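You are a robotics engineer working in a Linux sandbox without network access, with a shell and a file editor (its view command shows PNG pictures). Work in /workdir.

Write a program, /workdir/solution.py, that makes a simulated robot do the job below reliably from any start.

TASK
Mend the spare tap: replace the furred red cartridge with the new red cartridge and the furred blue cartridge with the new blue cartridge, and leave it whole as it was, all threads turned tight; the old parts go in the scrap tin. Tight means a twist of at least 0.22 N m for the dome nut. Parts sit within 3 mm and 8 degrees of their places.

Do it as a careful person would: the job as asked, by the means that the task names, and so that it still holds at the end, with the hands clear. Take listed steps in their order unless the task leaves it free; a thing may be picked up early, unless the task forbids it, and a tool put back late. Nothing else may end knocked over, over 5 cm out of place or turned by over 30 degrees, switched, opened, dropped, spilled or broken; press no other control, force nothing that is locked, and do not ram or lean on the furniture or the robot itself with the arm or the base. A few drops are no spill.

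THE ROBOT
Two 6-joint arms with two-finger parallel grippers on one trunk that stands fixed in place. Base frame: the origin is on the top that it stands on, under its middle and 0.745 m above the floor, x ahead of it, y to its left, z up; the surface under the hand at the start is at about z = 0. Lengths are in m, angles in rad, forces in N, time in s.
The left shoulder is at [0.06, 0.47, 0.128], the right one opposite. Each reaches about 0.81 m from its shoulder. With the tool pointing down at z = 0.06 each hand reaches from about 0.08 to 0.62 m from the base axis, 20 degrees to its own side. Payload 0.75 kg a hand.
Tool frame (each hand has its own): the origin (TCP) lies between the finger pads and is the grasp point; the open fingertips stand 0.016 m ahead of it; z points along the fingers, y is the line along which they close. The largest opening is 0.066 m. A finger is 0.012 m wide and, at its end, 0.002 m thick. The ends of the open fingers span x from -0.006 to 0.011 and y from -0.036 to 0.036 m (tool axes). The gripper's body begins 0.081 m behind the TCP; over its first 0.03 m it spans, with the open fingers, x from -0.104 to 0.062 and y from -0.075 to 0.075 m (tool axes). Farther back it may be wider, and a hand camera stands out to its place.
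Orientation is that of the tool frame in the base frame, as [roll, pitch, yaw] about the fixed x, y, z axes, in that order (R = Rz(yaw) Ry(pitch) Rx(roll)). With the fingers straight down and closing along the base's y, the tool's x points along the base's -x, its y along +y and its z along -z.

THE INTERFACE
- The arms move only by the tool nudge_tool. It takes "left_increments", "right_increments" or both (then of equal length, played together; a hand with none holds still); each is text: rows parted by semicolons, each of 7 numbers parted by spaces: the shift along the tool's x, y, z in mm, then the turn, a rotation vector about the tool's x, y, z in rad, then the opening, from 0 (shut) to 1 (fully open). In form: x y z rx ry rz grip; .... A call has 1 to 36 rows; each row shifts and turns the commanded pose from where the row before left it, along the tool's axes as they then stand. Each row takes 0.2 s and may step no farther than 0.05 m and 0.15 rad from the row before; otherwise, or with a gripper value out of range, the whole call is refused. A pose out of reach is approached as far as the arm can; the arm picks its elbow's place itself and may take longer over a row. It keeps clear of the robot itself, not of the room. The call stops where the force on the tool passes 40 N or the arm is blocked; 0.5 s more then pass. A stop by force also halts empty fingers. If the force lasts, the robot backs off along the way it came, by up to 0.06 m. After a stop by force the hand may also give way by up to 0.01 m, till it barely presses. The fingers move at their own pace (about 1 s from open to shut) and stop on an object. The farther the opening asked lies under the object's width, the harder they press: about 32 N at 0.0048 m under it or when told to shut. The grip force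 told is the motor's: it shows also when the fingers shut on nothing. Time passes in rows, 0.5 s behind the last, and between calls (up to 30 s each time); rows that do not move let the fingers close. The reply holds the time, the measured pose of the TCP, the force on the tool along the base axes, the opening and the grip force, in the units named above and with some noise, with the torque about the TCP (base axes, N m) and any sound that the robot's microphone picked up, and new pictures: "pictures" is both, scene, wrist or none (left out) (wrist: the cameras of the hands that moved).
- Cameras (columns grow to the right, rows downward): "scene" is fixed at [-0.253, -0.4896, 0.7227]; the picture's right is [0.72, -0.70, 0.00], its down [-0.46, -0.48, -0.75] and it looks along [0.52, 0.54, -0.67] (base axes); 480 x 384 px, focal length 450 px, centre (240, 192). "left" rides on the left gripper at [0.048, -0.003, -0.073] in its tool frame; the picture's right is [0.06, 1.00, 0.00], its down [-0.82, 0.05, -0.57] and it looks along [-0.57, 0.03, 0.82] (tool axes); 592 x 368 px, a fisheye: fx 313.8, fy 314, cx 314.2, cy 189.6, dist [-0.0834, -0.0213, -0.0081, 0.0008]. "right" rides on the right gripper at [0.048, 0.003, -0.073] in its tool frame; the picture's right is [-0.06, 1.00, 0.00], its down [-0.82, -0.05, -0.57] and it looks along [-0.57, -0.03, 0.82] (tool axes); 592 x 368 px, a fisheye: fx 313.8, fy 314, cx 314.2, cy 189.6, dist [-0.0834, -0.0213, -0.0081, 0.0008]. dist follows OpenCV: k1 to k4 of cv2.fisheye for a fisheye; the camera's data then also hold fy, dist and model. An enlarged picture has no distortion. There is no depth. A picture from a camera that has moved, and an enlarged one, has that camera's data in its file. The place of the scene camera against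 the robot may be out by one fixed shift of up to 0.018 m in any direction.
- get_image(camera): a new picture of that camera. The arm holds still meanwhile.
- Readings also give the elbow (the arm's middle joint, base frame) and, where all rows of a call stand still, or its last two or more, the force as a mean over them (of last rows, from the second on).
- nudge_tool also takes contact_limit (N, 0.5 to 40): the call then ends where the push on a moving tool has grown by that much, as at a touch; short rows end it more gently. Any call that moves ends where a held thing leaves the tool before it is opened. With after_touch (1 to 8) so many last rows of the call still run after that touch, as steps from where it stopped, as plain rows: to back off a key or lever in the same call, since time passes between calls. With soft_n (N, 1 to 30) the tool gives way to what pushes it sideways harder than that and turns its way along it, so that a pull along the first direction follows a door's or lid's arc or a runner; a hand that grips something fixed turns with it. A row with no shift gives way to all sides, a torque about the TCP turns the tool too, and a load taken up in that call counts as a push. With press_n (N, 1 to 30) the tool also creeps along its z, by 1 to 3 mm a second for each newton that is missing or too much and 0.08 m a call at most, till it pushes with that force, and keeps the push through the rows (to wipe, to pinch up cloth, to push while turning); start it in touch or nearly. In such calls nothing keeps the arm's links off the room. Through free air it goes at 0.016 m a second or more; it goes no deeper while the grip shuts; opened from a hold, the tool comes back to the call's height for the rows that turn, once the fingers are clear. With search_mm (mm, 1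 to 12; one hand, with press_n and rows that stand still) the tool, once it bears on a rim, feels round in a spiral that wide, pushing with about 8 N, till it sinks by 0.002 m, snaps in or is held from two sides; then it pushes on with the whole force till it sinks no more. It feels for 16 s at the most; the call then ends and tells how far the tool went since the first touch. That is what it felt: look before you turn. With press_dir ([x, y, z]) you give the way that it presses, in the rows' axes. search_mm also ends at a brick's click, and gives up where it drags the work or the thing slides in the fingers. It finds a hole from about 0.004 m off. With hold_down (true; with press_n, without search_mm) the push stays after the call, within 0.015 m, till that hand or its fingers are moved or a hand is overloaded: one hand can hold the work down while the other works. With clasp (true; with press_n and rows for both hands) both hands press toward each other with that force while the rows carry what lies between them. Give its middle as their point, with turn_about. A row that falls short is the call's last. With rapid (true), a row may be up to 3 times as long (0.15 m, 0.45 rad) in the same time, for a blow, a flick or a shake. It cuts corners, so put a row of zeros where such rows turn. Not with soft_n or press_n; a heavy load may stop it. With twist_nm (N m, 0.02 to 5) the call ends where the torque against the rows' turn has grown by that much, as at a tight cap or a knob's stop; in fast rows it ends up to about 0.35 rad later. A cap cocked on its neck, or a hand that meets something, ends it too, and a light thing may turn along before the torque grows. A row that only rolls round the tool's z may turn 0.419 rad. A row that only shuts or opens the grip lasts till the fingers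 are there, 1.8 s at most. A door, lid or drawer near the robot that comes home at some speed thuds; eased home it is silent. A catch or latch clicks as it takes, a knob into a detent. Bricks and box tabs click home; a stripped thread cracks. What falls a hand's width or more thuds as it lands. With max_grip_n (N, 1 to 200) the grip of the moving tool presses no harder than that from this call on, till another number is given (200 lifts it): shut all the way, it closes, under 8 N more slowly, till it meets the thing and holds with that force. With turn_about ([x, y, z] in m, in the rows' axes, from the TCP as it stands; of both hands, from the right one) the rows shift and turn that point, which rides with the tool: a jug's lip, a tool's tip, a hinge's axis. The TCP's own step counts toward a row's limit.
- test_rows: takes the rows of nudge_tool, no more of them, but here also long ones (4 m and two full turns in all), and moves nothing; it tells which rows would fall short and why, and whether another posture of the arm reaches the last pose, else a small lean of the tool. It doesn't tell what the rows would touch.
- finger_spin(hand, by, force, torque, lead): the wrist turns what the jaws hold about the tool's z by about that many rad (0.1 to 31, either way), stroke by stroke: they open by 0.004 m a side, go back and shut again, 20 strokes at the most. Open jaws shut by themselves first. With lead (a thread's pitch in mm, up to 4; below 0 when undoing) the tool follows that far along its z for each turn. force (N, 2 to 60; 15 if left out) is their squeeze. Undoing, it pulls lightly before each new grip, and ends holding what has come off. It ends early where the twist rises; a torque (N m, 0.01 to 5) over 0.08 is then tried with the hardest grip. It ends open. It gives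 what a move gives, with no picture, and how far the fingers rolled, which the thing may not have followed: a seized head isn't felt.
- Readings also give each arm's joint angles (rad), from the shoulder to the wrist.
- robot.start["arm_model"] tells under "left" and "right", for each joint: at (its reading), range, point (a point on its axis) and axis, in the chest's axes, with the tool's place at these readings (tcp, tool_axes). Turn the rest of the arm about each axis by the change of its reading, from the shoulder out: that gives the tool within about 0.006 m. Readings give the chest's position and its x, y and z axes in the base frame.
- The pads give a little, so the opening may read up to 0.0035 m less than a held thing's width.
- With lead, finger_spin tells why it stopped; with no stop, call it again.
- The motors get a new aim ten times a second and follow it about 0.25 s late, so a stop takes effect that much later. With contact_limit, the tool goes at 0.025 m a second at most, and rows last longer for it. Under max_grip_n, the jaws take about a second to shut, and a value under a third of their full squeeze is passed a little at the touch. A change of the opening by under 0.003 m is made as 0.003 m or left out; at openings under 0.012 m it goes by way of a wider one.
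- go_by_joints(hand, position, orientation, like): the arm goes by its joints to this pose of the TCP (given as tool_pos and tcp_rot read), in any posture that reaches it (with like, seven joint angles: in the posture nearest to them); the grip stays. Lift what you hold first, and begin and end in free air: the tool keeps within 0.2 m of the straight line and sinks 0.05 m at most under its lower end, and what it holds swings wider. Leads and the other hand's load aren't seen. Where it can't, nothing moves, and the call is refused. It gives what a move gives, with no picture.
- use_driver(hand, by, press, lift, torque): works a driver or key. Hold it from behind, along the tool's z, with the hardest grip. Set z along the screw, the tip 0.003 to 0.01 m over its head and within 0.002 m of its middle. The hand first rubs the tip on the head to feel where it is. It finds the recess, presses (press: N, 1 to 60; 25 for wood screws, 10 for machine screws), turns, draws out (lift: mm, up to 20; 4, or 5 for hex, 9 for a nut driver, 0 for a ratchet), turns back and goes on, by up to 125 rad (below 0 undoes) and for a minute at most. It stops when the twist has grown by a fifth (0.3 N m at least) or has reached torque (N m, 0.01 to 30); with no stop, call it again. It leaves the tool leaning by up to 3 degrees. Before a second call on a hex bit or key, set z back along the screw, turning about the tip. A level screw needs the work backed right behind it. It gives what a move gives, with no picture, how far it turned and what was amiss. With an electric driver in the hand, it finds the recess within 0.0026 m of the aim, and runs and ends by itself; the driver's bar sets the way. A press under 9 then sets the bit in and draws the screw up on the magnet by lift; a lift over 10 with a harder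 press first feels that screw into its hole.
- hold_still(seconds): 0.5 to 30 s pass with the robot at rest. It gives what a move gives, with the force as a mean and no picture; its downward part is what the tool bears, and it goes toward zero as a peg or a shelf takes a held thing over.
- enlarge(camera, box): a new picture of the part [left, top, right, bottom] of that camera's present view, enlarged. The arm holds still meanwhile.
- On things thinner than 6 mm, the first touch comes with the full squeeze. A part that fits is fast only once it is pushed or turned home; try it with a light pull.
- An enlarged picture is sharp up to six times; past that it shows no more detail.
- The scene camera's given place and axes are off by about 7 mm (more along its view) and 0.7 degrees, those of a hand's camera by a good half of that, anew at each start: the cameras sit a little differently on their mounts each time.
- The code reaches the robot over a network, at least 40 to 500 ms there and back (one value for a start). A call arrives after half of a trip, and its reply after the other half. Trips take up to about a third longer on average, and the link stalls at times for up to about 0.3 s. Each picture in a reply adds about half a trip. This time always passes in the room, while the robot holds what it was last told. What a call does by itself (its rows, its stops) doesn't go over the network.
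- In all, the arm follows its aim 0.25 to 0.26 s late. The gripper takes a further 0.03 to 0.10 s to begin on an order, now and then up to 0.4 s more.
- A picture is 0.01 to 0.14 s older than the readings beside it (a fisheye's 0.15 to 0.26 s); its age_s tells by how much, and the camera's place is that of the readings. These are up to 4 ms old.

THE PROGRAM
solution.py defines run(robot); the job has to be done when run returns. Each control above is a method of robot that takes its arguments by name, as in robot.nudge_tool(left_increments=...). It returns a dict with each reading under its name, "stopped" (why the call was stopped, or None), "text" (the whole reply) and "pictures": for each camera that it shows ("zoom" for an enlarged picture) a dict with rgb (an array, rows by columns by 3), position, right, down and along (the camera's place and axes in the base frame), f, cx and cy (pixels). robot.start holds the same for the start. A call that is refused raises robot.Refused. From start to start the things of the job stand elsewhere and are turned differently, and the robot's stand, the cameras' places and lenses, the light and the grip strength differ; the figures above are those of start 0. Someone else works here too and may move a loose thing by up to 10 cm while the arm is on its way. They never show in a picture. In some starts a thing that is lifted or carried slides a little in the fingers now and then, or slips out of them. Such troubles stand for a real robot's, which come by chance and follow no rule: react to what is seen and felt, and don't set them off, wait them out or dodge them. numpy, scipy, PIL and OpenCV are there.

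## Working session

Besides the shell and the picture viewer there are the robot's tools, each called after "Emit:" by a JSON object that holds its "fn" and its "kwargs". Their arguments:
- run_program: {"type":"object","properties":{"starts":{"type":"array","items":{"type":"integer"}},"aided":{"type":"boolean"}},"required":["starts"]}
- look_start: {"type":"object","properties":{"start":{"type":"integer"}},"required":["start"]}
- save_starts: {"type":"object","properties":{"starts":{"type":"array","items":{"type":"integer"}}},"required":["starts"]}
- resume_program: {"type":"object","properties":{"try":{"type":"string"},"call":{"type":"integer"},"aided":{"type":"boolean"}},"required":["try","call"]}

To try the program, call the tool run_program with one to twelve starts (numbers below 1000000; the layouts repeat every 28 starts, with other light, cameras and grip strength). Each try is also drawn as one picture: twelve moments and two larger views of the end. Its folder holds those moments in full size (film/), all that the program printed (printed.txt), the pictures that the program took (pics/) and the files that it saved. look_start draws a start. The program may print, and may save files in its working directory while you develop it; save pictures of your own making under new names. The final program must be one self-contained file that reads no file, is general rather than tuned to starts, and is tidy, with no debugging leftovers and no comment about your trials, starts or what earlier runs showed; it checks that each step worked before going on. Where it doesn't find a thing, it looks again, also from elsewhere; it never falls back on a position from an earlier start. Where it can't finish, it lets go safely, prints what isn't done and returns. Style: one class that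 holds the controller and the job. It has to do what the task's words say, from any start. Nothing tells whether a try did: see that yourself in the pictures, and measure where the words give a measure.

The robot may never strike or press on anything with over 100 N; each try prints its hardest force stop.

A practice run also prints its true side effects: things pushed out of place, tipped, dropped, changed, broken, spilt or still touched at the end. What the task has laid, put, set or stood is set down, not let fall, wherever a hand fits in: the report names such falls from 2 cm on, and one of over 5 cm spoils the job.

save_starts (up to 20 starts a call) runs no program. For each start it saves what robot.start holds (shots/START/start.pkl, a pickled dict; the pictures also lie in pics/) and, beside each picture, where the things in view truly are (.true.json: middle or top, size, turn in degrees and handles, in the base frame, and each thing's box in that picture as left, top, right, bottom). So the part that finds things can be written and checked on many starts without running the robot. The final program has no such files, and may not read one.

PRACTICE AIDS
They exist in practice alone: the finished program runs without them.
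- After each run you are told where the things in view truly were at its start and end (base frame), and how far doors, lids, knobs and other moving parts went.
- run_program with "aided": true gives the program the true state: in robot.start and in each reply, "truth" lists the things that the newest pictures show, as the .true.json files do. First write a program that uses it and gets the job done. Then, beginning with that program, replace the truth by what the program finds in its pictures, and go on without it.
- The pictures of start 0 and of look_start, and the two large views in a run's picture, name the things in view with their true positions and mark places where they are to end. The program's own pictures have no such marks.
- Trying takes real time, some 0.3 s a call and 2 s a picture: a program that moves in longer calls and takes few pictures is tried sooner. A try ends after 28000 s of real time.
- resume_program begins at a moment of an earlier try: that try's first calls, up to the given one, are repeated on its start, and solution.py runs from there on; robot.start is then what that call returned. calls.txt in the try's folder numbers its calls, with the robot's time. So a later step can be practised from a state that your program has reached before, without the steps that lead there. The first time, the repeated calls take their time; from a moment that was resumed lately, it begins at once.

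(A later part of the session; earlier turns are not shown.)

```bash
cd /workdir && ls && wc -l src/* && cat src/00_head.py src/10_motion.py
```

```text
__pycache__
dev
log.txt
mk.sh
pics
res.sh
runs
shots
solution.py
src
start0
tmp
  251 src/00_head.py
  281 src/10_motion.py
   91 src/15_plan.py
  169 src/20_calib.py
   90 src/25_survey.py
  265 src/30_parts.py
  167 src/40_handling.py
  254 src/50_job.py
    4 src/90_run.py
 1572 total
"""Mend the spare tap: swap both furred cartridges for new ones and put the tap together again.

All places are in the tap's frame: its origin lies on the table midway between the two valves,
x points away from the spout's mouth, y towards the hot valve and z up.
"""
from itertools import islice, product
from types import SimpleNamespace

import cv2
import numpy as np
from scipy.ndimage import gaussian_filter1d, map_coordinates
from scipy.optimize import least_squares
from scipy.spatial.transform import Rotation

# The robot.
JOINTS = [0, 1, 3, 4, 5, 6]
FULL_GAP = 0.066
# How far each of an arm's errors (see make_arm) may be expected to lie from its first guess.
ERROR_SPREAD = np.array([0.01] * 3 + [0.04] * 3 + [0.005] * 3 + [0.008] * 3 + [0.02, 0.02, 0.004, 0.05])
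# Corners of a finger's outline in the tool frame, y counted outwards from its pad.
FINGER = np.array([[0.0135, 0.0148, -0.0100], [0.00965, 0.0, 0.0155],
                   [-0.0005, -0.0002, 0.0155], [-0.0179, 0.0047, -0.0300]])

# Where the shut fingers end.
FINGERTIP = np.array([0.0046, 0.0, 0.0155])
# How stiffly the joints follow their aim, in N m per rad.
STIFFNESS = np.array([220, 220, 220, 40, 40, 20])

# The tap, the slab under it and the green of the board under that.
BOARD_Z, SLAB_Z = 0.009, 0.0365
SLAB = (-0.060, 0.060, -0.135, 0.135)
BOARD = (-0.1662, 0.1058, -0.296, 0.296)
VALVE_Y, BOSS_Z, SPINDLE_Z = 0.09, 0.078, 0.125
CAP_Z, CAP_RADIUS = 0.139, 0.0099
# Half the scrap tin's length and width, the heights of its floor and rim, and the leaflet's lean and half width.
TIN, TIN_FLOOR, TIN_RIM = (0.075, 0.055), 0.013, 0.033
LEAFLET_LEAN, LEAFLET_HALF = 0.62, 0.21
UP = np.array([0.0, 0.0, 1.0])

# The agreement between a picture and a part's shape from which the part counts as seen.
PLAINLY_SEEN = 0.25
# The wrist's torque reading (N m) at which a dome nut is tight, with the wrist's own friction allowed for.
TIGHT = 0.45
# The nut's pitch, and by how many degrees one stroke of the wrist turns it.
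PITCH, STROKE = 0.0015, 300
# How far from its foot a lying cartridge is gripped, and what the fingers then read.
BODY_GRIP, BODY_WIDTH = 0.032, 0.0238
ATTEMPTS = 5


class Trouble(Exception):
    """A step has failed."""


def turn(vector):
    return Rotation.from_rotvec(vector).as_matrix()


def turn_of(matrix):
    return Rotation.from_matrix(matrix).as_rotvec()


def unit(vector):
    vector = np.asarray(vector, float)
    return vector / (np.linalg.norm(vector, axis=-1, keepdims=True) + 1e-12)


def wrap(angle, period=360.0):
    return (angle + period / 2) % period - period / 2


def heading(vector):
    return np.degrees(np.arctan2(vector[1], vector[0]))


def upright(yaw):
    return turn(np.radians(yaw) * UP)


def downward(yaw, lean=0.0):
    """The tool pointing down, its camera looking along `yaw`; `lean` swings the tips that way."""
    return upright(yaw) @ turn([0, np.radians(180 - lean), 0])


def lattice(*axes):
    return np.array(list(product(*axes)), float)


def block(middle, half, rounding=0.0, axes=np.eye(3)):
    """An obstacle: a box grown all round by `rounding`."""
    return np.asarray(middle, float), axes, np.asarray(half, float), rounding


# Slab, deck, the spout's column, tube and mouth, and the valves.
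TAP = [block((0, 0, 0), (SLAB[1], SLAB[3], SLAB_Z)), block((0, 0, 0), (0, VALVE_Y, 0.036), 0.027),
       block((0, 0, 0), (0, 0, 0.13), 0.02), block((-0.065, 0, 0.138), (0.065, 0, 0), 0.013),
       block((-0.13, 0, 0.12), (0, 0, 0.02), 0.013),
       *[block((0, y, 0.09), (0.012, 0.012, 0.033), 0.017) for y in (VALVE_Y, -VALVE_Y)]]
WORK_BOARD, TABLE = block((-0.03, 0, 0), (0.14, 0.3, BOARD_Z)), block((0, 0, -1), (3, 3, 1))


def hand_outline(gap):
    """Points all over the hand in the tool frame, and the room that each of them can do without."""
    finger = np.vstack([lattice(x, (gap / 2, gap / 2 + y), [z]) for x, y, z in (
        ((-0.001, 0.010), 0.003, 0.0155), ((-0.005, 0.012), 0.009, 0.003), ((-0.010, 0.014), 0.016, -0.010),
        ((-0.016, 0.018), 0.025, -0.023), ((-0.022, 0.022), 0.034, -0.036), ((-0.035, 0, 0.03), 0.036, -0.055))])
    points = np.vstack([finger, finger * [1, -1, 1],
                        lattice((-0.035, 0, 0.035), np.linspace(-0.075, 0.075, 7), (-0.081, -0.111)),
                        lattice((0.045, 0.062), (-0.012, 0.012), (-0.078, -0.095)),
                        lattice((-0.07, -0.108), (-0.025, 0, 0.025), (-0.1, -0.125, -0.15)),
                        lattice((-0.035, 0.035), (-0.035, 0.035), (-0.15, -0.19, -0.23))])
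    return points, np.clip(0.005 + 0.2 * points[:, 2], 0, 0.0065)


def rings(*sizes):
    """Points on circles about the z axis, each given by its radius and height."""
    angles = np.linspace(0, 2 * np.pi, 24, endpoint=False)
    return np.array([(radius * np.cos(a), radius * np.sin(a), height) for radius, height in sizes for a in angles])


def make_shape(pieces, **measures):
    """A part made of convex pieces, each with a look, its points and a plane that parts it from the first."""
    looks, points, planes = zip(*pieces)
    ends = np.cumsum([0] + [len(p) for p in points])
    points = np.vstack(points)
    low, high = points.min(0), points.max(0)
    return SimpleNamespace(looks=looks, points=points, spans=[slice(a, b) for a, b in zip(ends, ends[1:])],
                           planes=np.array(planes, float), middle=(low + high) / 2, half=(high - low) / 2,
                           corners=lattice(*zip(low, high)), **measures)


# A part's origin is the middle of its foot, and a cartridge's lug points along its x. It is told from afar
# by its mark (look, height, radius), and taken at the height `grip` with the fingers `opening` apart, which
# then read `width`. On the tap its foot lies at the height `seat`.
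CARTRIDGE = make_shape(
    [("colour", rings((0.0107, 0), (0.0124, 0.002), (0.0124, 0.035), (0.0116, 0.0358)), (0, 0, 0, 0)),
     ("lug", np.vstack([lattice((0.0122, 0.0164), (-0.0024, 0.0024), (0.0074, 0.0188)),
                        lattice((0.0122, 0.0164), (-0.001, 0.001), [0.0054])]), (1, 0, 0, -0.0122)),
     ("brass", rings((0.0063, 0.0358), (0.0063, 0.0402)), (0, 0, 1, -0.036)),
     ("brass", np.vstack([lattice((-0.0039, 0.0039), (-0.0039, 0.0039), (0.0402, 0.0597)),
                          lattice((-0.0028, 0.0028), (-0.0028, 0.0028), [0.0617])]), (0, 0, 1, -0.036))],
    mark=("colour", 0.018, 0.014), grip=0.0592, opening=0.046, width=0.0068, seat=0.063)
HEAD = make_shape(
    [("mirror", rings((0.011, 0), (0.012, 0.03)), (0, 0, 0, 0)),
     *[("metal", lattice((0.012, 0.027), (-0.004, 0.004), (0.02, 0.023)) @ upright(yaw).T,
        (*upright(yaw)[:, 0], -0.012)) for yaw in (0, 90, 180, 270)],
     ("colour", rings((CAP_RADIUS, 0.032)), (0, 0, 1, -0.03))],
    mark=("colour", 0.032, 0.01), grip=0.0195, opening=FULL_GAP, width=0.0533, seat=0.107)
NUT = make_shape(
    [("mirror", rings((0.023, 0), (0.023, 0.022)), (0, 0, 0, 0)),
     ("metal", rings((0.0205, 0.025), (0.017, 0.031), (0.011, 0.0345)), (0, 0, 1, -0.022)),
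     ("hole", rings((0.008, 0.035)), (0, 0, 1, -0.035))],
    mark=("metal", 0.03, 0.018), grip=0.0185, opening=0.059, width=0.0461, seat=0.069)


def compose(first, second):
    """The pose that lies at `second` in the frame of `first`; a pose is a place and axes."""
    return first[0] + (first[1] @ second[0][..., None])[..., 0], first[1] @ second[1]


def invert(pose):
    back = np.swapaxes(pose[1], -1, -2)
    return -(back @ pose[0][..., None])[..., 0], back


def raised(pose, height):
    return pose[0] + height * UP, pose[1]


def tipped(axes, tilt):
    """Axes swung the shortest way until their z is `tilt` degrees off the vertical."""
    swing = np.radians(tilt) - np.arccos(np.clip(axes[2, 2], -1, 1))
    return turn(swing * unit(np.cross(UP, axes[:, 2]))) @ axes


def stands(pose):
    return pose[1][2, 2] > np.cos(np.radians(12))


def ramp(value, low, high):
    """Rises from -1 at `low` to 1 at `high`."""
    return np.clip(2 * (value - low) / (high - low) - 1, -1, 1)


def climb(score, spread, rounds, crowd=36):
    """The offsets from zero that score best, by a search whose random tries follow the better ones."""
    random, size = np.random.default_rng(0), len(spread)
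    mean, scatter = np.zeros(size), np.eye(size)
    for _ in range(rounds):
        tries = mean + random.standard_normal((crowd, size)) @ np.linalg.cholesky(scatter).T
        tries[0] = mean
        scores = score(tries * spread)
        better = tries[np.argsort(-scores)[:crowd // 4]] - mean
        scatter = 0.55 * scatter + 0.45 * better.T @ better / len(better) + 1e-9 * np.eye(size)
        mean = mean + better.mean(0)
    return tries[scores.argmax()] * spread, scores.max()


def project(lens, points):
    """Pixels of points given in a camera's own axes."""
    x, y, z = np.moveaxis(points, -1, 0)
    if "dist" in lens:
        off_axis = np.hypot(x, y) + 1e-12
        angle = np.arctan2(off_axis, z)
        scale = angle * np.polyval([*lens["dist"][::-1], 1], np.minimum(angle, 1.3) ** 2) / off_axis
    else:
        scale = 1 / np.maximum(z, 1e-4)
    return np.stack([lens["f"] * scale * x + lens["cx"],
                     lens.get("fy", lens["f"]) * scale * y + lens["cy"]], -1)


def sight_lines(lens, pixels):
    """Directions of pixels in a camera's own axes."""
    pixels = np.asarray(pixels, float)
    x = (pixels[..., 0] - lens["cx"]) / lens["f"]
    y = (pixels[..., 1] - lens["cy"]) / lens.get("fy", lens["f"])
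    if "dist" not in lens:
        return unit(np.stack([x, y, np.ones_like(x)], -1))
    radius = np.hypot(x, y) + 1e-12
    table = np.linspace(0, 1.3, 400)
    angle = np.interp(radius, table * np.polyval([*lens["dist"][::-1], 1], table ** 2), table)
    return np.stack([np.sin(angle) * x / radius, np.sin(angle) * y / radius, np.cos(angle)], -1)


def sample(image, pixels, order=1):
    return map_coordinates(image, [pixels[..., 1], pixels[..., 0]], order=order, cval=0)


def find_edges(image, usable, pixels, normals, reach):
    """Where `image` rises most steeply along each normal: the places and the steepness."""
    steps = np.arange(-reach - 4, reach + 4.01, 0.5)
    line = pixels[:, None] + steps[None, :, None] * normals[:, None]
    along = (normals[:, ::-1] * [1.5, -1.5])[:, None]
    profile = sum(sample(image, line + k * along) for k in (-1, 0, 1)) / 3
    slope = 2 * gaussian_filter1d(profile, 2.4, axis=1, order=1)
    slope[sample(usable, line, 0) == 0] = 0
    slope[:, :8] = slope[:, -8:] = 0
    rows, best = np.arange(len(pixels)), np.clip(slope.argmax(1), 1, len(steps) - 2)
    before, peak, after = slope[rows, best - 1], slope[rows, best], slope[rows, best + 1]
    offset = steps[best] + 0.25 * np.clip((before - after) / (before - 2 * peak + after - 1e-9), -2, 2)
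    return pixels + offset[:, None] * normals, np.where((before > 0) & (after > 0), peak, 0)


def edge_normals(to_pixels, points, tangents, outwards):
    """Pixels of points on an edge, and the edge's normals there that point to the `outwards` side."""
    pixels = to_pixels(points)
    normals = unit(to_pixels(points + 1e-4 * tangents) - pixels)[:, ::-1] * [-1, 1]
    side = ((to_pixels(points + 1e-4 * outwards) - pixels) * normals).sum(1)
    return pixels, normals * np.sign(side)[:, None]


class TapMender:
    """Controls both arms, finds the things with the hand cameras and does the job."""

    def __init__(self, robot):
        self.robot = robot
        self.left, self.right = self.arms = [self.make_arm("left", 1), self.make_arm("right", -1)]
        self.parts, self.furniture, self.snapped, self.attempt = [], {}, False, 0
        self.read(robot.start)

    # ------------------------------------------------------------------ kinematics

    def make_arm(self, name, side):
        start = self.robot.start
        model, picture = start["arm_model"][name], start["pictures"][name]
        chest, axes = np.array(start["chest position"]), np.array(start["chest axes"])
        tool = Rotation.from_euler("xyz", start[name + "_tcp_rot"]).as_matrix()
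        shoulder, elbow, wrist = np.array(model["point"])[[1, 3, 5]]
        # One arm counts its rolling joints the other way round.
        sense = np.sign(model["axis"][0][2]) ** np.array([1, 0, 0, 1, 0, 1])
        return SimpleNamespace(
            name=name, side=side, colour="red" if side > 0 else "blue", grip=1.0, load=None, width=0.0, aside=False,
            span=np.linalg.norm(elbow - shoulder) + np.linalg.norm(wrist - elbow),
            hand_length=np.linalg.norm(model["tcp"] - wrist),
            sense=sense, at=np.array(model["at"])[JOINTS] * sense, limits=np.array(model["range"])[JOINTS],
            points=np.array(model["point"])[JOINTS] @ axes + chest,
            axes=unit(np.array(model["axis"])[JOINTS] @ axes) * sense[:, None],
            tcp=np.array(model["tcp"]) @ axes + chest,
            tool=turn(turn_of((np.array(model["tool_axes"]) @ axes).T)),
            camera_place=tool.T @ (picture["position"] - np.array(start[name + "_tool_pos"])),
            camera_axes=tool.T @ self.picture_axes(picture), lens=picture,
            # Joint offsets (6), shift and turn of the camera (3 + 3), the tap's origin and yaw (3 + 1).
            errors=np.zeros(16), expected=np.zeros(16), views=[], white=None,
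            # Half of each joint's dead band, and where the command stands within it.
            play=np.radians([0.22, 0.8, 0.33, 0.22, 0.35, 0.35]), slack=np.zeros(6))

    @staticmethod
    def picture_axes(picture):
        return turn(turn_of(np.c_[picture["right"], picture["down"], picture["along"]]))

    @staticmethod
    def forward(arm, joints):
        """The tool's place, axes and Jacobian in the base frame."""
        rotation, shift, axes, points = np.eye(3), np.zeros(3), [], []
        for axis, point, step in zip(arm.axes, arm.points, turn(arm.axes * (joints - arm.at)[:, None])):
            axes.append(rotation @ axis)
            points.append(rotation @ point + shift)
            shift = shift + rotation @ (point - step @ point)
            rotation = rotation @ step
        place = rotation @ arm.tcp + shift
        return place, rotation @ arm.tool, np.c_[np.cross(axes, place - np.array(points)), axes].T

    def inverse(self, arm, place, axes, joints):
        """The joints next to the given ones that reach a pose in the base frame, or None."""
        for _ in range(40):
            now, now_axes, jacobian = self.forward(arm, joints)
            error = np.r_[place - now, turn_of(axes @ now_axes.T)]
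            if np.abs(error).max() < 1e-5:
                return joints
            step = np.linalg.solve(jacobian.T @ jacobian + 1e-6 * np.eye(6), jacobian.T @ error)
            joints = joints + step / max(1, np.abs(step).max() / 0.4)
        return None

    def pose(self, arm, joints=None, errors=None):
        """The tool's true place and axes in the tap's frame."""
        errors = arm.errors if errors is None else errors
        place, axes, _ = self.forward(arm, (arm.joints if joints is None else joints) + errors[:6])
        back = turn(-errors[15] * UP)
        return back @ (place - errors[12:15]), back @ axes

    @staticmethod
    def in_tap_frame(arm, point):
        return (point - arm.errors[12:15]) @ turn(arm.errors[15] * UP)

    def stretch(self, arm, place, axes):
        """The share of the arm's full length that poses call for."""
        wrist = place - arm.hand_length * axes[..., 2]
        return np.linalg.norm(wrist - self.in_tap_frame(arm, arm.points[1]), axis=-1) / arm.span

    def within_reach(self, arm, place, axes):
        """A pose, its tips swung outwards as far as the arm needs to reach the place."""
        place = np.asarray(place, float)
        hinge = unit(np.cross(place - self.in_tap_frame(arm, arm.points[1]), UP))
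        for lean in np.radians(np.arange(0, 60, 3)):
            leaned = turn(lean * hinge) @ axes
            if self.stretch(arm, place, leaned) < 0.98:
                break
        return place, leaned

    def solve(self, arm, place, axes, near=None):
        """The joint readings at which the tool has a pose in the tap's frame, or None."""
        if self.stretch(arm, place, axes) > 1:
            return None
        out = turn(arm.errors[15] * UP)
        place, axes = out @ place + arm.errors[12:15], out @ axes
        if near is None:
            waist = arm.at[0] + np.radians(heading(place - arm.points[0]) - heading(arm.tcp - arm.points[0]))
            near = np.array([waist, 0, 1.2, 0, 1.5, waist - np.radians(heading(-axes[:, 0]))])
        joints = self.inverse(arm, place, axes, near + arm.errors[:6])
        if joints is None:
            return None
        joints = joints - arm.errors[:6]
        joints[5] = wrap(joints[5], 2 * np.pi)
        return joints if self.leeway(arm, joints) > 0.03 else None

    @staticmethod
    def leeway(arm, joints):
        """How far the joints are from the ends of their ranges."""
        return np.minimum(joints - arm.limits[:, 0], arm.limits[:, 1] - joints).min()

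    def mount(self, arm, errors=None):
        """The camera's true place and axes in the tool frame."""
        errors = arm.errors if errors is None else errors
        return arm.camera_place + errors[6:9], turn(errors[9:12]) @ arm.camera_axes

    # ------------------------------------------------------------------ motion

    def read(self, reply):
        self.snapped |= "snap" in str(reply.get("heard"))
        for arm in self.arms:
            name = arm.name
            if name + "_tool_pos" not in reply:
                continue
            coarse = np.array(reply[name + "_joint angles"])[JOINTS] * arm.sense
            axes = Rotation.from_euler("xyz", reply[name + "_tcp_rot"]).as_matrix()
            fine = self.inverse(arm, np.array(reply[name + "_tool_pos"]), axes, coarse)
            arm.joints = coarse if fine is None or np.abs(fine - coarse).max() > 0.02 else fine
            arm.gap, arm.squeeze = reply[name + "_finger_gap"], reply[name + "_grasp_force"]
            arm.force, arm.moment = np.array(reply[name + "_force"]), np.array(reply[name + "_moment"])
        return reply

    def send(self, arm, rows, **options):
        """Plays rows of shift (m) and turn; returns why the arm was stopped, or None."""
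        for first in range(0, len(rows), 36):
            text = ";".join(" ".join(f"{v:.5f}" for v in (*np.multiply(row[:3], 1000), *row[3:], arm.grip))
                            for row in rows[first:first + 36])
            reply = self.read(self.robot.nudge_tool(**{arm.name + "_increments": text}, **options))
            if reply["stopped"]:
                arm.slack = np.zeros(6)
                return reply["stopped"]
        return None

    def follow(self, arm, path, rest=0, dead=0.0, slow=1, touching=False, **options):
        """Leads the joints along a path, taking up each one's dead band wherever it reverses."""
        before, slack = arm.joints, np.clip(arm.slack, -arm.play, arm.play)
        commands, last = [before + arm.slack], before
        for joints in path:
            moving = np.abs(joints - last) > np.maximum(dead, 1e-4)
            slack = np.where(moving, np.sign(joints - last) * arm.play, slack)
            last = np.where(moving, joints, last)
            commands.append(last + slack)
        rows = []
        for start, end in zip(commands, commands[1:]):
            place, axes, _ = self.forward(arm, start)
            next_place, next_axes, _ = self.forward(arm, end)
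            shift, spin = axes.T @ (next_place - place), turn_of(axes.T @ next_axes)
            parts = int(max(np.linalg.norm(shift) / 0.048, np.linalg.norm(spin) / 0.148)) + slow
            rows += [np.r_[turn(spin * i / parts).T @ shift, spin] / parts for i in range(parts)]
        arm.aside = False
        stopped = self.send(arm, rows + [np.zeros(6)] * rest, **options)
        if not stopped:
            arm.slack = commands[-1] - arm.joints
            if not touching:
                far = np.abs(arm.joints - before) > 3 * arm.play
                arm.slack = np.where(far, slack, np.clip(arm.slack, -arm.play, arm.play))
        return stopped

    def push(self, arm, place, axes, force, slow=4):
        """Aims so far beyond a pose that the soft joints, held there, push upwards with a force."""
        goal = self.solve(arm, place, axes, arm.joints)
        if goal is None:
            raise Trouble(f"the {arm.name} arm cannot reach {np.round(place, 3)}")
        levers = self.forward(arm, goal + arm.errors[:6])[2][2]
        return self.follow(arm, [goal + force * levers / STIFFNESS], rest=1, dead=np.radians(0.03), slow=slow,
                           touching=True)

    def ease(self, arm):
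        """Takes a push off without moving."""
        self.follow(arm, [arm.joints], slow=2)

    def drive(self, arm, place, axes, limit, stride=0.003):
        """Works the hand straight up or down to a pose, with no more force than it needs, and eases off.

        Returns by how much it stayed short of the pose when the force reached its limit.
        """
        height = self.pose(arm)[0][2]
        way, force = np.sign(place[2] - height), 0.0
        while way * (place[2] - height) > 0.0003 and force <= limit:
            before, step = height, min(stride, abs(place[2] - height))
            stopped = self.push(arm, np.r_[place[:2], height + way * step], axes, way * force)
            height = way * max(way * self.pose(arm)[0][2], way * before)
            if stopped:
                break
            if way * (height - before) < step / 3:
                force += 2 + force // 8
            elif way * (height - before) > 1.2 * step:
                force = max(force - 2, 0)
        self.ease(arm)
        return way * (place[2] - height)

    @staticmethod
    def check(arm, stopped):
        if stopped:
            raise Trouble(f"the {arm.name} arm {stopped}")

    def line(self, arm, start, place, axes, step):
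        """Joint readings along the straight line to a pose; the wrist rolls the way it has room."""
        goal = self.solve(arm, place, axes)
        if goal is None:
            return None
        first, first_axes = self.pose(arm, start)
        spin = turn_of(first_axes.T @ self.pose(arm, np.r_[goal[:5], start[5]])[1])
        roll = goal[5] - start[5]
        count = int(max(np.linalg.norm(place - first) / step,
                        (np.linalg.norm(spin) + abs(roll)) / 0.135)) + 1
        path, joints = [], start
        for share in np.arange(1, count + 1) / count:
            joints = self.solve(arm, first + (place - first) * share, first_axes @ turn(spin * share), joints)
            if joints is None:
                joints = start + (goal - start) * share
            path.append(np.r_[joints[:5], start[5] + roll * share])
        return path

    def route(self, arm, start, poses, step=0.03):
        """Joint readings along straight lines through poses, each a place and axes, or None."""
        path = []
        for place, axes in poses:
            part = self.line(arm, path[-1] if path else start, np.asarray(place, float), axes, step)
            if part is None:
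                return None
            path += part
        return path

    def move(self, arm, *poses, step=0.03):
        """Moves through poses in free air."""
        path = self.route(arm, arm.joints, poses, step)
        if path is None:
            raise Trouble(f"the {arm.name} arm cannot reach {np.round(poses[-1][0], 3)}")
        self.check(arm, self.follow(arm, path))

    def settle(self, arm, place, axes, within=0.0006, point=(0, 0, 0), tries=10):
        """Corrects the pose until a point of the tool is within reach of its aim; returns the miss."""
        aim = place + axes @ point
        for attempt in range(tries + 1):
            now, now_axes = self.pose(arm)
            error, twist = aim - now - now_axes @ point, turn_of(axes @ now_axes.T)
            miss = np.linalg.norm(error * [1, 1, 0.3])
            level = np.linalg.norm(twist) < np.radians(0.8)
            if (level and miss < within * (1 + attempt / tries)) or attempt == tries:
                return miss
            goal = self.solve(arm, place, axes, arm.joints)
            if goal is None:
                raise Trouble(f"the {arm.name} arm cannot reach {np.round(place, 3)}")
            if level:
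                # The wrist sticks and slips, so the three big joints take up what it leaves.
                goal = arm.joints.copy()
                reached = lambda q: (lambda p, r: p + r @ point)(*self.pose(arm, q))
                slopes = np.array([reached(goal + 1e-4 * e) - reached(goal) for e in np.eye(6)[:3]]).T / 1e-4
                goal[:3] += np.linalg.solve(slopes, error)
            path = [arm.joints + (goal - arm.joints) * k for k in (0.5, 0.85, 1.0)]
            self.follow(arm, path, rest=1, dead=np.radians(0.006))

    def measure_play(self, arm):
        """Swings every joint to and fro to learn its dead band."""
        middle, swing = arm.joints, np.radians([1.5, 2.5, 1.5, 1.5, 1.5, 1.5]) * [1, 1, 1, 1, 1, -1]
        guess, ends = arm.play.copy(), []
        for way in (1, -1, 1, -1, 1):
            start, command = arm.joints, arm.joints + arm.slack
            goal = middle + way * swing
            self.follow(arm, [start + (goal - start) * k for k in (0.3, 0.6, 0.8, 0.92, 1.0)], rest=1)
            ends.append(way * (goal + way * guess - command - (arm.joints - start)) / 2)
        arm.play = np.clip(np.mean(ends[1:], 0), 0.3 * guess, 3 * guess)
        arm.slack = np.sign(swing) * arm.play

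    def jaws(self, arm, gap, force=200):
        """Opens the fingers to a gap, or shuts them (gap 0) with a force."""
        arm.grip = min(gap / FULL_GAP, 1.0)
        self.send(arm, [np.zeros(6)], max_grip_n=force)

    def rest(self, seconds=0.5):
        self.read(self.robot.hold_still(seconds=seconds))
```

```bash
cd /workdir && cat src/30_parts.py
```

```text
    # ------------------------------------------------------------------ seeing things

    def signs(self, view, part=None):
        """For each look that a piece may have, how much each pixel speaks for it (up to 1) or against it."""
        white = view.arm.white
        rgb = np.minimum(cv2.GaussianBlur(view.picture["rgb"], (0, 0), 0.7) / white, 255 / white.max())
        red, green, blue = np.moveaxis(np.log(rgb + 0.02), -1, 0)
        warm, cool, level = red - green, blue - green, rgb.max(2)
        untinted = np.minimum(ramp(np.abs(warm + cool), 0.28, 0.1), ramp(cool - warm, 0.8, 0.4))
        grey, chrome = (np.minimum(untinted, ramp(warm - cool, *span)) for span in ((0.38, 0.14), (0.42, 0.24)))
        signs = dict(metal=chrome * self.unmasked(view) if part else grey * self.unmasked(view, self.furniture),
                     lug=np.minimum(grey, 0.3),
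                     brass=np.minimum(ramp(cool, -0.3, -0.6), ramp(warm, -0.15, 0.05)) / 2)
        if part and part.colour == "red":
            signs["colour"] = np.minimum(ramp(warm + cool, 0.1, 0.4), ramp(warm, 0.15, 0.4))
        elif part:
            signs["colour"] = np.minimum(ramp(cool + 0.07 * part.furred, 0.08, 0.32), ramp(cool - warm, 0.15, 0.45))
        if part and part.furred:
            fur = ramp(np.hypot(warm - 0.03, cool + 0.15), 0.22, 0.1)
            signs["colour"] = np.maximum(signs["colour"], np.minimum(fur, 0.3))
        lit = (ramp(level * (1 + np.hypot(warm, cool)), 0.28, 0.44) + 1) / 2
        signs = {look: (sign * lit).astype(np.float32) for look, sign in signs.items()}
        signs["hole"] = ramp(level, 0.35, 0.15).astype(np.float32)
        return signs

    def unmasked(self, view, skip=()):
        """Mask of the pixels that show none of the fixtures, which are all grey."""
        height, width = view.picture["rgb"].shape[:2]
        pixels = np.stack(np.meshgrid(np.arange(1.5, width, 4), np.arange(1.5, height, 4)), -1)
        lines = sight_lines(view.picture, pixels) @ view.axes.T
        clear, table = np.ones(pixels.shape[:2], bool), view.place[2] / np.maximum(-lines[..., 2], 1e-3)
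        for middle, axes, half, rounding in self.fixtures(view.arm, skip):
            ends = [(side * (half + rounding + 0.002) - (view.place - middle) @ axes) / (lines @ axes + 1e-12)
                    for side in (-1, 1)]
            clear &= np.maximum(np.minimum(*ends).max(-1), 0) > np.minimum(np.maximum(*ends).min(-1), table)
        return cv2.resize(clear.astype(np.float32), (width, height))

    def match_flat(self, views, points, wants, guesses):
        """The pose and score of a big grey thing, from points that are grey (1) or not (-1) if it is there."""
        evidence = [(view, self.signs(view)["metal"]) for view in views]

        def score(tries):
            spots = points @ turn(tries[:, 2:] * UP).transpose(0, 2, 1) + (tries * [1, 1, 0])[:, None]
            signs = np.array([sample(sign, view.pixels(spots)) for view, sign in evidence])
            return (signs.sum(0) / (np.abs(signs).sum(0) + 0.5)) @ wants / len(wants)

        guess = guesses[score(guesses).argmax()]
        offsets, best = climb(lambda tries: score(guess + tries), np.array([0.015, 0.015, 0.12]), 14)
        x, y, yaw = guess + offsets
        return np.array([x, y, 0]), turn(yaw * UP), best

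    def find_leaflet(self, views):
        lean = turn([0, LEAFLET_LEAN, 0])
        across = np.linspace(-1, 1, 9) * (LEAFLET_HALF - 0.01)
        sheet = lattice([0], across, (0.004, 0.012, 0.03, 0.06, 0.1)) @ lean.T
        beside = np.vstack([lattice((-0.003, -0.008, -0.016), across, [0]),
                            lattice([0], np.outer((-1, 1), LEAFLET_HALF + np.array([0.01, 0.04])).ravel(),
                                    (0.01, 0.03, 0.06, 0.1)) @ lean.T])
        guesses = lattice(np.arange(0.11, 0.3, 0.015), np.arange(-0.25, 0.26, 0.05), np.arange(-0.4, 0.41, 0.1))
        place, axes, _ = self.match_flat(views, np.vstack([sheet, beside]),
                                         np.r_[np.ones(len(sheet)), -np.ones(len(beside))], guesses)
        self.furniture["leaflet"] = block(place + axes @ lean @ [0.1, 0, 0.065], (0.1, LEAFLET_HALF + 0.01, 0.265),
                                          0.0, axes @ lean)

    def find_tin(self, views):
        """Notes where the scrap tin is, from the given views or from further ones."""
        rim = np.array([point for point in lattice(*[np.linspace(-1, 1, 6)] * 2, [0]) if np.abs(point).max() == 1])
        points = np.vstack([rim * [TIN[0] + margin, TIN[1] + margin, 0] + TIN_RIM * UP
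                            for margin in (-0.035, -0.015, -0.005, 0.007, 0.018)])
        guesses = lattice(np.arange(-0.2, 0.15, 0.015), np.arange(0, 0.42, 0.015), np.arange(0, 3, 0.393))
        for number in range(4):
            place, axes, score = self.match_flat(views, points, np.repeat([1, 1, 1, -1, -1], len(rim)), guesses)
            if score > 0.4:
                self.furniture["tin"] = block(place, (*TIN, TIN_RIM), 0.0, axes)
                return
            views = self.survey(number)
        raise Trouble("the scrap tin was not found")

    @staticmethod
    def tally(view, signs, shape, place, axes):
        """The sum of the signs over the pixels where a view would show a shape, and their number."""
        pixels = view.pixels(shape.points @ axes.T + place)
        low = np.maximum(pixels.min(0).astype(int) - 1, 0)
        high = np.minimum(pixels.max(0).astype(int) + 2, view.picture["rgb"].shape[1::-1])
        if (high <= low).any():
            return 0.0, 0
        pixels = np.rint((pixels - low) * 16).astype(np.int32)
        labels = np.zeros((high - low)[::-1], np.uint8)
        for i in np.argsort(np.sign(shape.planes @ [*(view.place - place) @ axes, 1]), kind="stable"):
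            cv2.fillConvexPoly(labels, cv2.convexHull(pixels[shape.spans[i]]),
                               shape.looks.index(shape.looks[i]) + 1, cv2.LINE_8, 4)
        total, count = 0.0, 0
        for look in set(shape.looks) - {"mirror"}:
            mask = (labels == shape.looks.index(look) + 1).view(np.uint8)
            size = cv2.countNonZero(mask)
            total, count = total + size * cv2.mean(signs[look][low[1]:high[1], low[0]:high[0]], mask)[0], count + size
        return total, count

    def agreement(self, evidence, shape, pose):
        """For each view, the mean sign over the shape: near 1 where the part is plainly there."""
        tallies = np.array([self.tally(view, signs, shape, *pose) for view, signs in evidence])
        return tallies[:, 0] / np.maximum(tallies[:, 1], 1)

    def support(self, evidence, shape, pose):
        """The area, in square centimetres at the part, that speaks for a pose."""
        return np.mean([self.tally(view, signs, shape, *pose)[0]
                        * (100 * np.linalg.norm(pose[0] - view.place) / view.picture["f"]) ** 2
                        for view, signs in evidence])

    def refine(self, evidence, shape, pose, shifts, turns, rounds=16, pivot=None, frame=np.eye(3)):
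        """The pose that fits best, of those about `shifts` and `turns` away along the frame's axes."""
        spread = np.r_[np.broadcast_to(shifts, 3), np.broadcast_to(turns, 3)]
        free = np.flatnonzero(spread)
        pivot = pose[0] + pose[1][:, 2] * shape.mark[1] if pivot is None else pivot
        scales = [(100 * np.linalg.norm(pivot - view.place) / view.picture["f"]) ** 2 for view, _ in evidence]

        def moved(offsets):
            change = np.zeros(6)
            change[free] = offsets
            spin = turn(frame @ change[3:])
            return pivot + frame @ change[:3] + spin @ (pose[0] - pivot), spin @ pose[1]

        def score(tries):
            areas = [np.mean([self.tally(view, signs, shape, *tried)[0] * scale
                              for (view, signs), scale in zip(evidence, scales)]) for tried in map(moved, tries)]
            return areas - 0.012 * np.sum((tries / spread[free]) ** 2, 1)

        return moved(climb(score, spread[free], rounds)[0])

    def best_roll(self, evidence, shape, pose):
        """The pose turned about its own z to where a cartridge's lug or a head's arms show."""
        rolls = np.arange(-180, 180, 8) if shape is CARTRIDGE else np.arange(-44, 45, 4) if shape is HEAD else [0]
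        return max(((pose[0], pose[1] @ upright(roll)) for roll in rolls),
                   key=lambda tried: self.support(evidence, shape, tried))

    def fit_anyhow(self, evidence, shape, mark, reach):
        """The best pose of a part that stands or lies with its mark within about `reach` of a place."""
        lying = [upright(yaw) @ turn([0, 1.45, 0]) for yaw in range(0, 360, 60)] if shape is CARTRIDGE else []
        poses = [self.refine(evidence, shape, (mark - axes[:, 2] * shape.mark[1], axes), reach,
                             0.25 * (axes[2, 2] < 1), 8) for axes in [np.eye(3)] + lying]
        pose = max(poses, key=lambda tried: self.support(evidence, shape, tried))
        return self.polish(evidence, shape, pose)

    def polish(self, evidence, shape, pose):
        """The best pose close to a given one, with any roll."""
        turns = (0, 0, 0.1) if stands(pose) else 0.08
        pose = self.refine(evidence, shape, pose, 0.003, turns, 12)
        pose = self.refine(evidence, shape, self.best_roll(evidence, shape, pose), 0.0015, turns)
        return (pose[0], tipped(pose[1], 0)) if stands(pose) else pose

    def floor(self, place):
        """The height of what lies under a place."""
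        levels = [(TAP[0], SLAB_Z), (self.furniture["tin"], TIN_FLOOR), (WORK_BOARD, BOARD_Z)]
        return next((level for (middle, axes, half, _), level in levels
                     if (np.abs((place - middle) @ axes) < half)[:2].all()), 0.0)

    def hover(self, shape, pose):
        """How far a part's lowest point is above what lies under both its ends."""
        ends = pose[0] + np.outer((0, 2 * shape.middle[2]), pose[1][:, 2])
        return pose[0][2] + (shape.points @ pose[1][2]).min() - min(map(self.floor, ends))

    def in_sight(self, arm, eyes, places, skip):
        """Whether nothing stands between each eye and the place it looks at."""
        sights = (eyes - places)[:, :, None] * np.ones(3)
        return self.room(arm, places + 0 * eyes, sights, np.outer(np.arange(0.1, 0.9, 0.04), UP), 0, skip).min(1) > 0

    def candidates(self, part, views):
        """The poses, likeliest first, in which whole views seem to show a loose part on the table."""
        shape, cell = part.shape, 0.004
        look, height, radius = shape.mark
        x, y = np.meshgrid(np.arange(-0.32, 0.3, cell), np.arange(-0.46, 0.46, cell))
        spots = np.stack([x, y, np.full_like(x, height + 0.005)], -1)
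        evidence, votes = [(view, self.signs(view, part)) for view in views], []
        for view, signs in evidence:
            shown = np.maximum(sample(signs[look], view.pixels(spots)), 0)
            near, far = (cv2.GaussianBlur(shown, (0, 0), k * radius / cell) for k in (0.5, 2))
            votes.append(np.maximum(near - 1.3 * far, 0))
        total, found = np.sum(votes, 0), []
        others = [other.pose[0] + other.pose[1][:, 2] * other.shape.mark[1] for other in self.parts
                  if other is not part and other.state in ("loose", "scrapped")]
        for _ in range(8):
            peak = np.unravel_index(total.argmax(), total.shape)
            if total[peak] < 0.15:
                break
            total[np.hypot(x - x[peak], y - y[peak]) < 0.03] = 0
            strengths = np.array([vote[peak] for vote in votes])
            best = [evidence[i] for i in np.argsort(-strengths)[:4] if strengths[i] > 0.3 * strengths.max()]
            pose = self.fit_anyhow(best, shape, spots[peak], 0.005)
            mark = pose[0] + pose[1][:, 2] * height
            if any(np.linalg.norm(mark - other) < 0.02 for other in others):
                continue
            others.append(mark)
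            agreement = self.agreement(evidence, shape, pose)
            telling = (np.abs(agreement) > 0.15) & self.in_sight(
                self.left, np.array([view.place for view in views]), mark, [part.name])
            grounded = np.exp(-(self.hover(shape, pose) / 0.018) ** 2)
            found.append((grounded * agreement[telling].sum() / (telling.sum() + 0.5), pose))
        return [pose for score, pose in sorted(found, key=lambda option: -option[0]) if score > 0.15]

    def survey(self, number):
        """Whole views of the table all round from both hands; each number gives other viewpoints."""
        views = []
        x, y, z = ((-0.06, 0.19, 0.21), (0.05, 0.13, 0.23), (-0.1, 0.29, 0.2))[number % 3]
        for arm in sorted(self.arms, key=lambda arm: arm.aside):
            if not arm.load:
                self.jaws(arm, FULL_GAP)
            for yaw in np.array([80, -5, -90, -175]) - 15 * number:
                pose = self.within_reach(arm, [x, y * arm.side, z], downward(yaw * arm.side))
                if self.reaches(arm, *pose):
                    self.travel(arm, *pose)
                    views.append(self.look(arm))
        return views

    def close_up(self, arm, part, pose, radius=0.05):
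        """An enlarged view of a part that is thought to have a pose, and its signs."""
        view = self.look(arm, pose[0] + pose[1] @ part.shape.middle, radius)
        return view, self.signs(view, part)

    def inspect(self, part):
        """Looks at a loose part closely from two sides and notes its pose; tells whether it was there."""
        shape = part.shape
        mark = part.pose[0] + part.pose[1][:, 2] * shape.mark[1]
        arm = min(self.arms, key=lambda arm: self.stretch(arm, mark, downward(0)))
        yaws, leans, distances = lattice(range(-180, 180, 15), range(0, 50, 10), (0.085, 0.13)).T
        axes = np.array([downward(*angles) for angles in zip(yaws, leans)])
        places = mark - axes[:, :, 2] * distances[:, None]
        costs = self.awkwardness(arm, places, axes, FULL_GAP) + np.abs(leans - 15) / 50 + 10 * distances
        costs += 3 * ~self.in_sight(arm, places + axes @ arm.camera_place, mark, [part.name])
        self.jaws(arm, FULL_GAP)
        evidence = []
        for _ in range(2):
            best = self.best_pose(arm, places, axes, costs)
            if best is None:
                return False
            self.travel(arm, places[best], axes[best])
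            evidence.append(self.close_up(arm, part, part.pose, 0.055))
            costs += 1 + np.cos(np.radians(yaws - yaws[best]))
        pose = self.fit_anyhow(evidence, shape, mark, 0.005)
        part.sure = self.agreement(evidence, shape, pose).min() > PLAINLY_SEEN
        part.pose = raised(pose, max(-self.hover(shape, pose), 0))
        return part.sure

    def find(self, part):
        """Makes sure where a loose part is: at its last place, or wherever further views show it."""
        if part.state == "loose" and self.inspect(part):
            return
        for number in range(3):
            part.state = "lost"
            for pose in self.candidates(part, self.survey(number))[:2]:
                part.pose, part.state = pose, "loose"
                if self.inspect(part):
                    return
        part.state = "lost"
        raise Trouble(f"the {part.name} was not found")

    def look_in_hand(self, arm):
        """Measures how the part lies between the fingers now."""
        part = arm.load
        evidence = [self.close_up(arm, part, compose(self.pose(arm), part.pose), 0.042)]
        evidence[0][1]["metal"] *= 0
        tool = self.pose(arm)
        turns = (0.006, 0.05, 0.03) if part.shape is CARTRIDGE else 0
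        pose = self.refine(evidence, part.shape, compose(tool, part.pose), (0.002, 0.0003, 0.002), turns, 24, *tool)
        part.pose = compose(invert(tool), pose)
```

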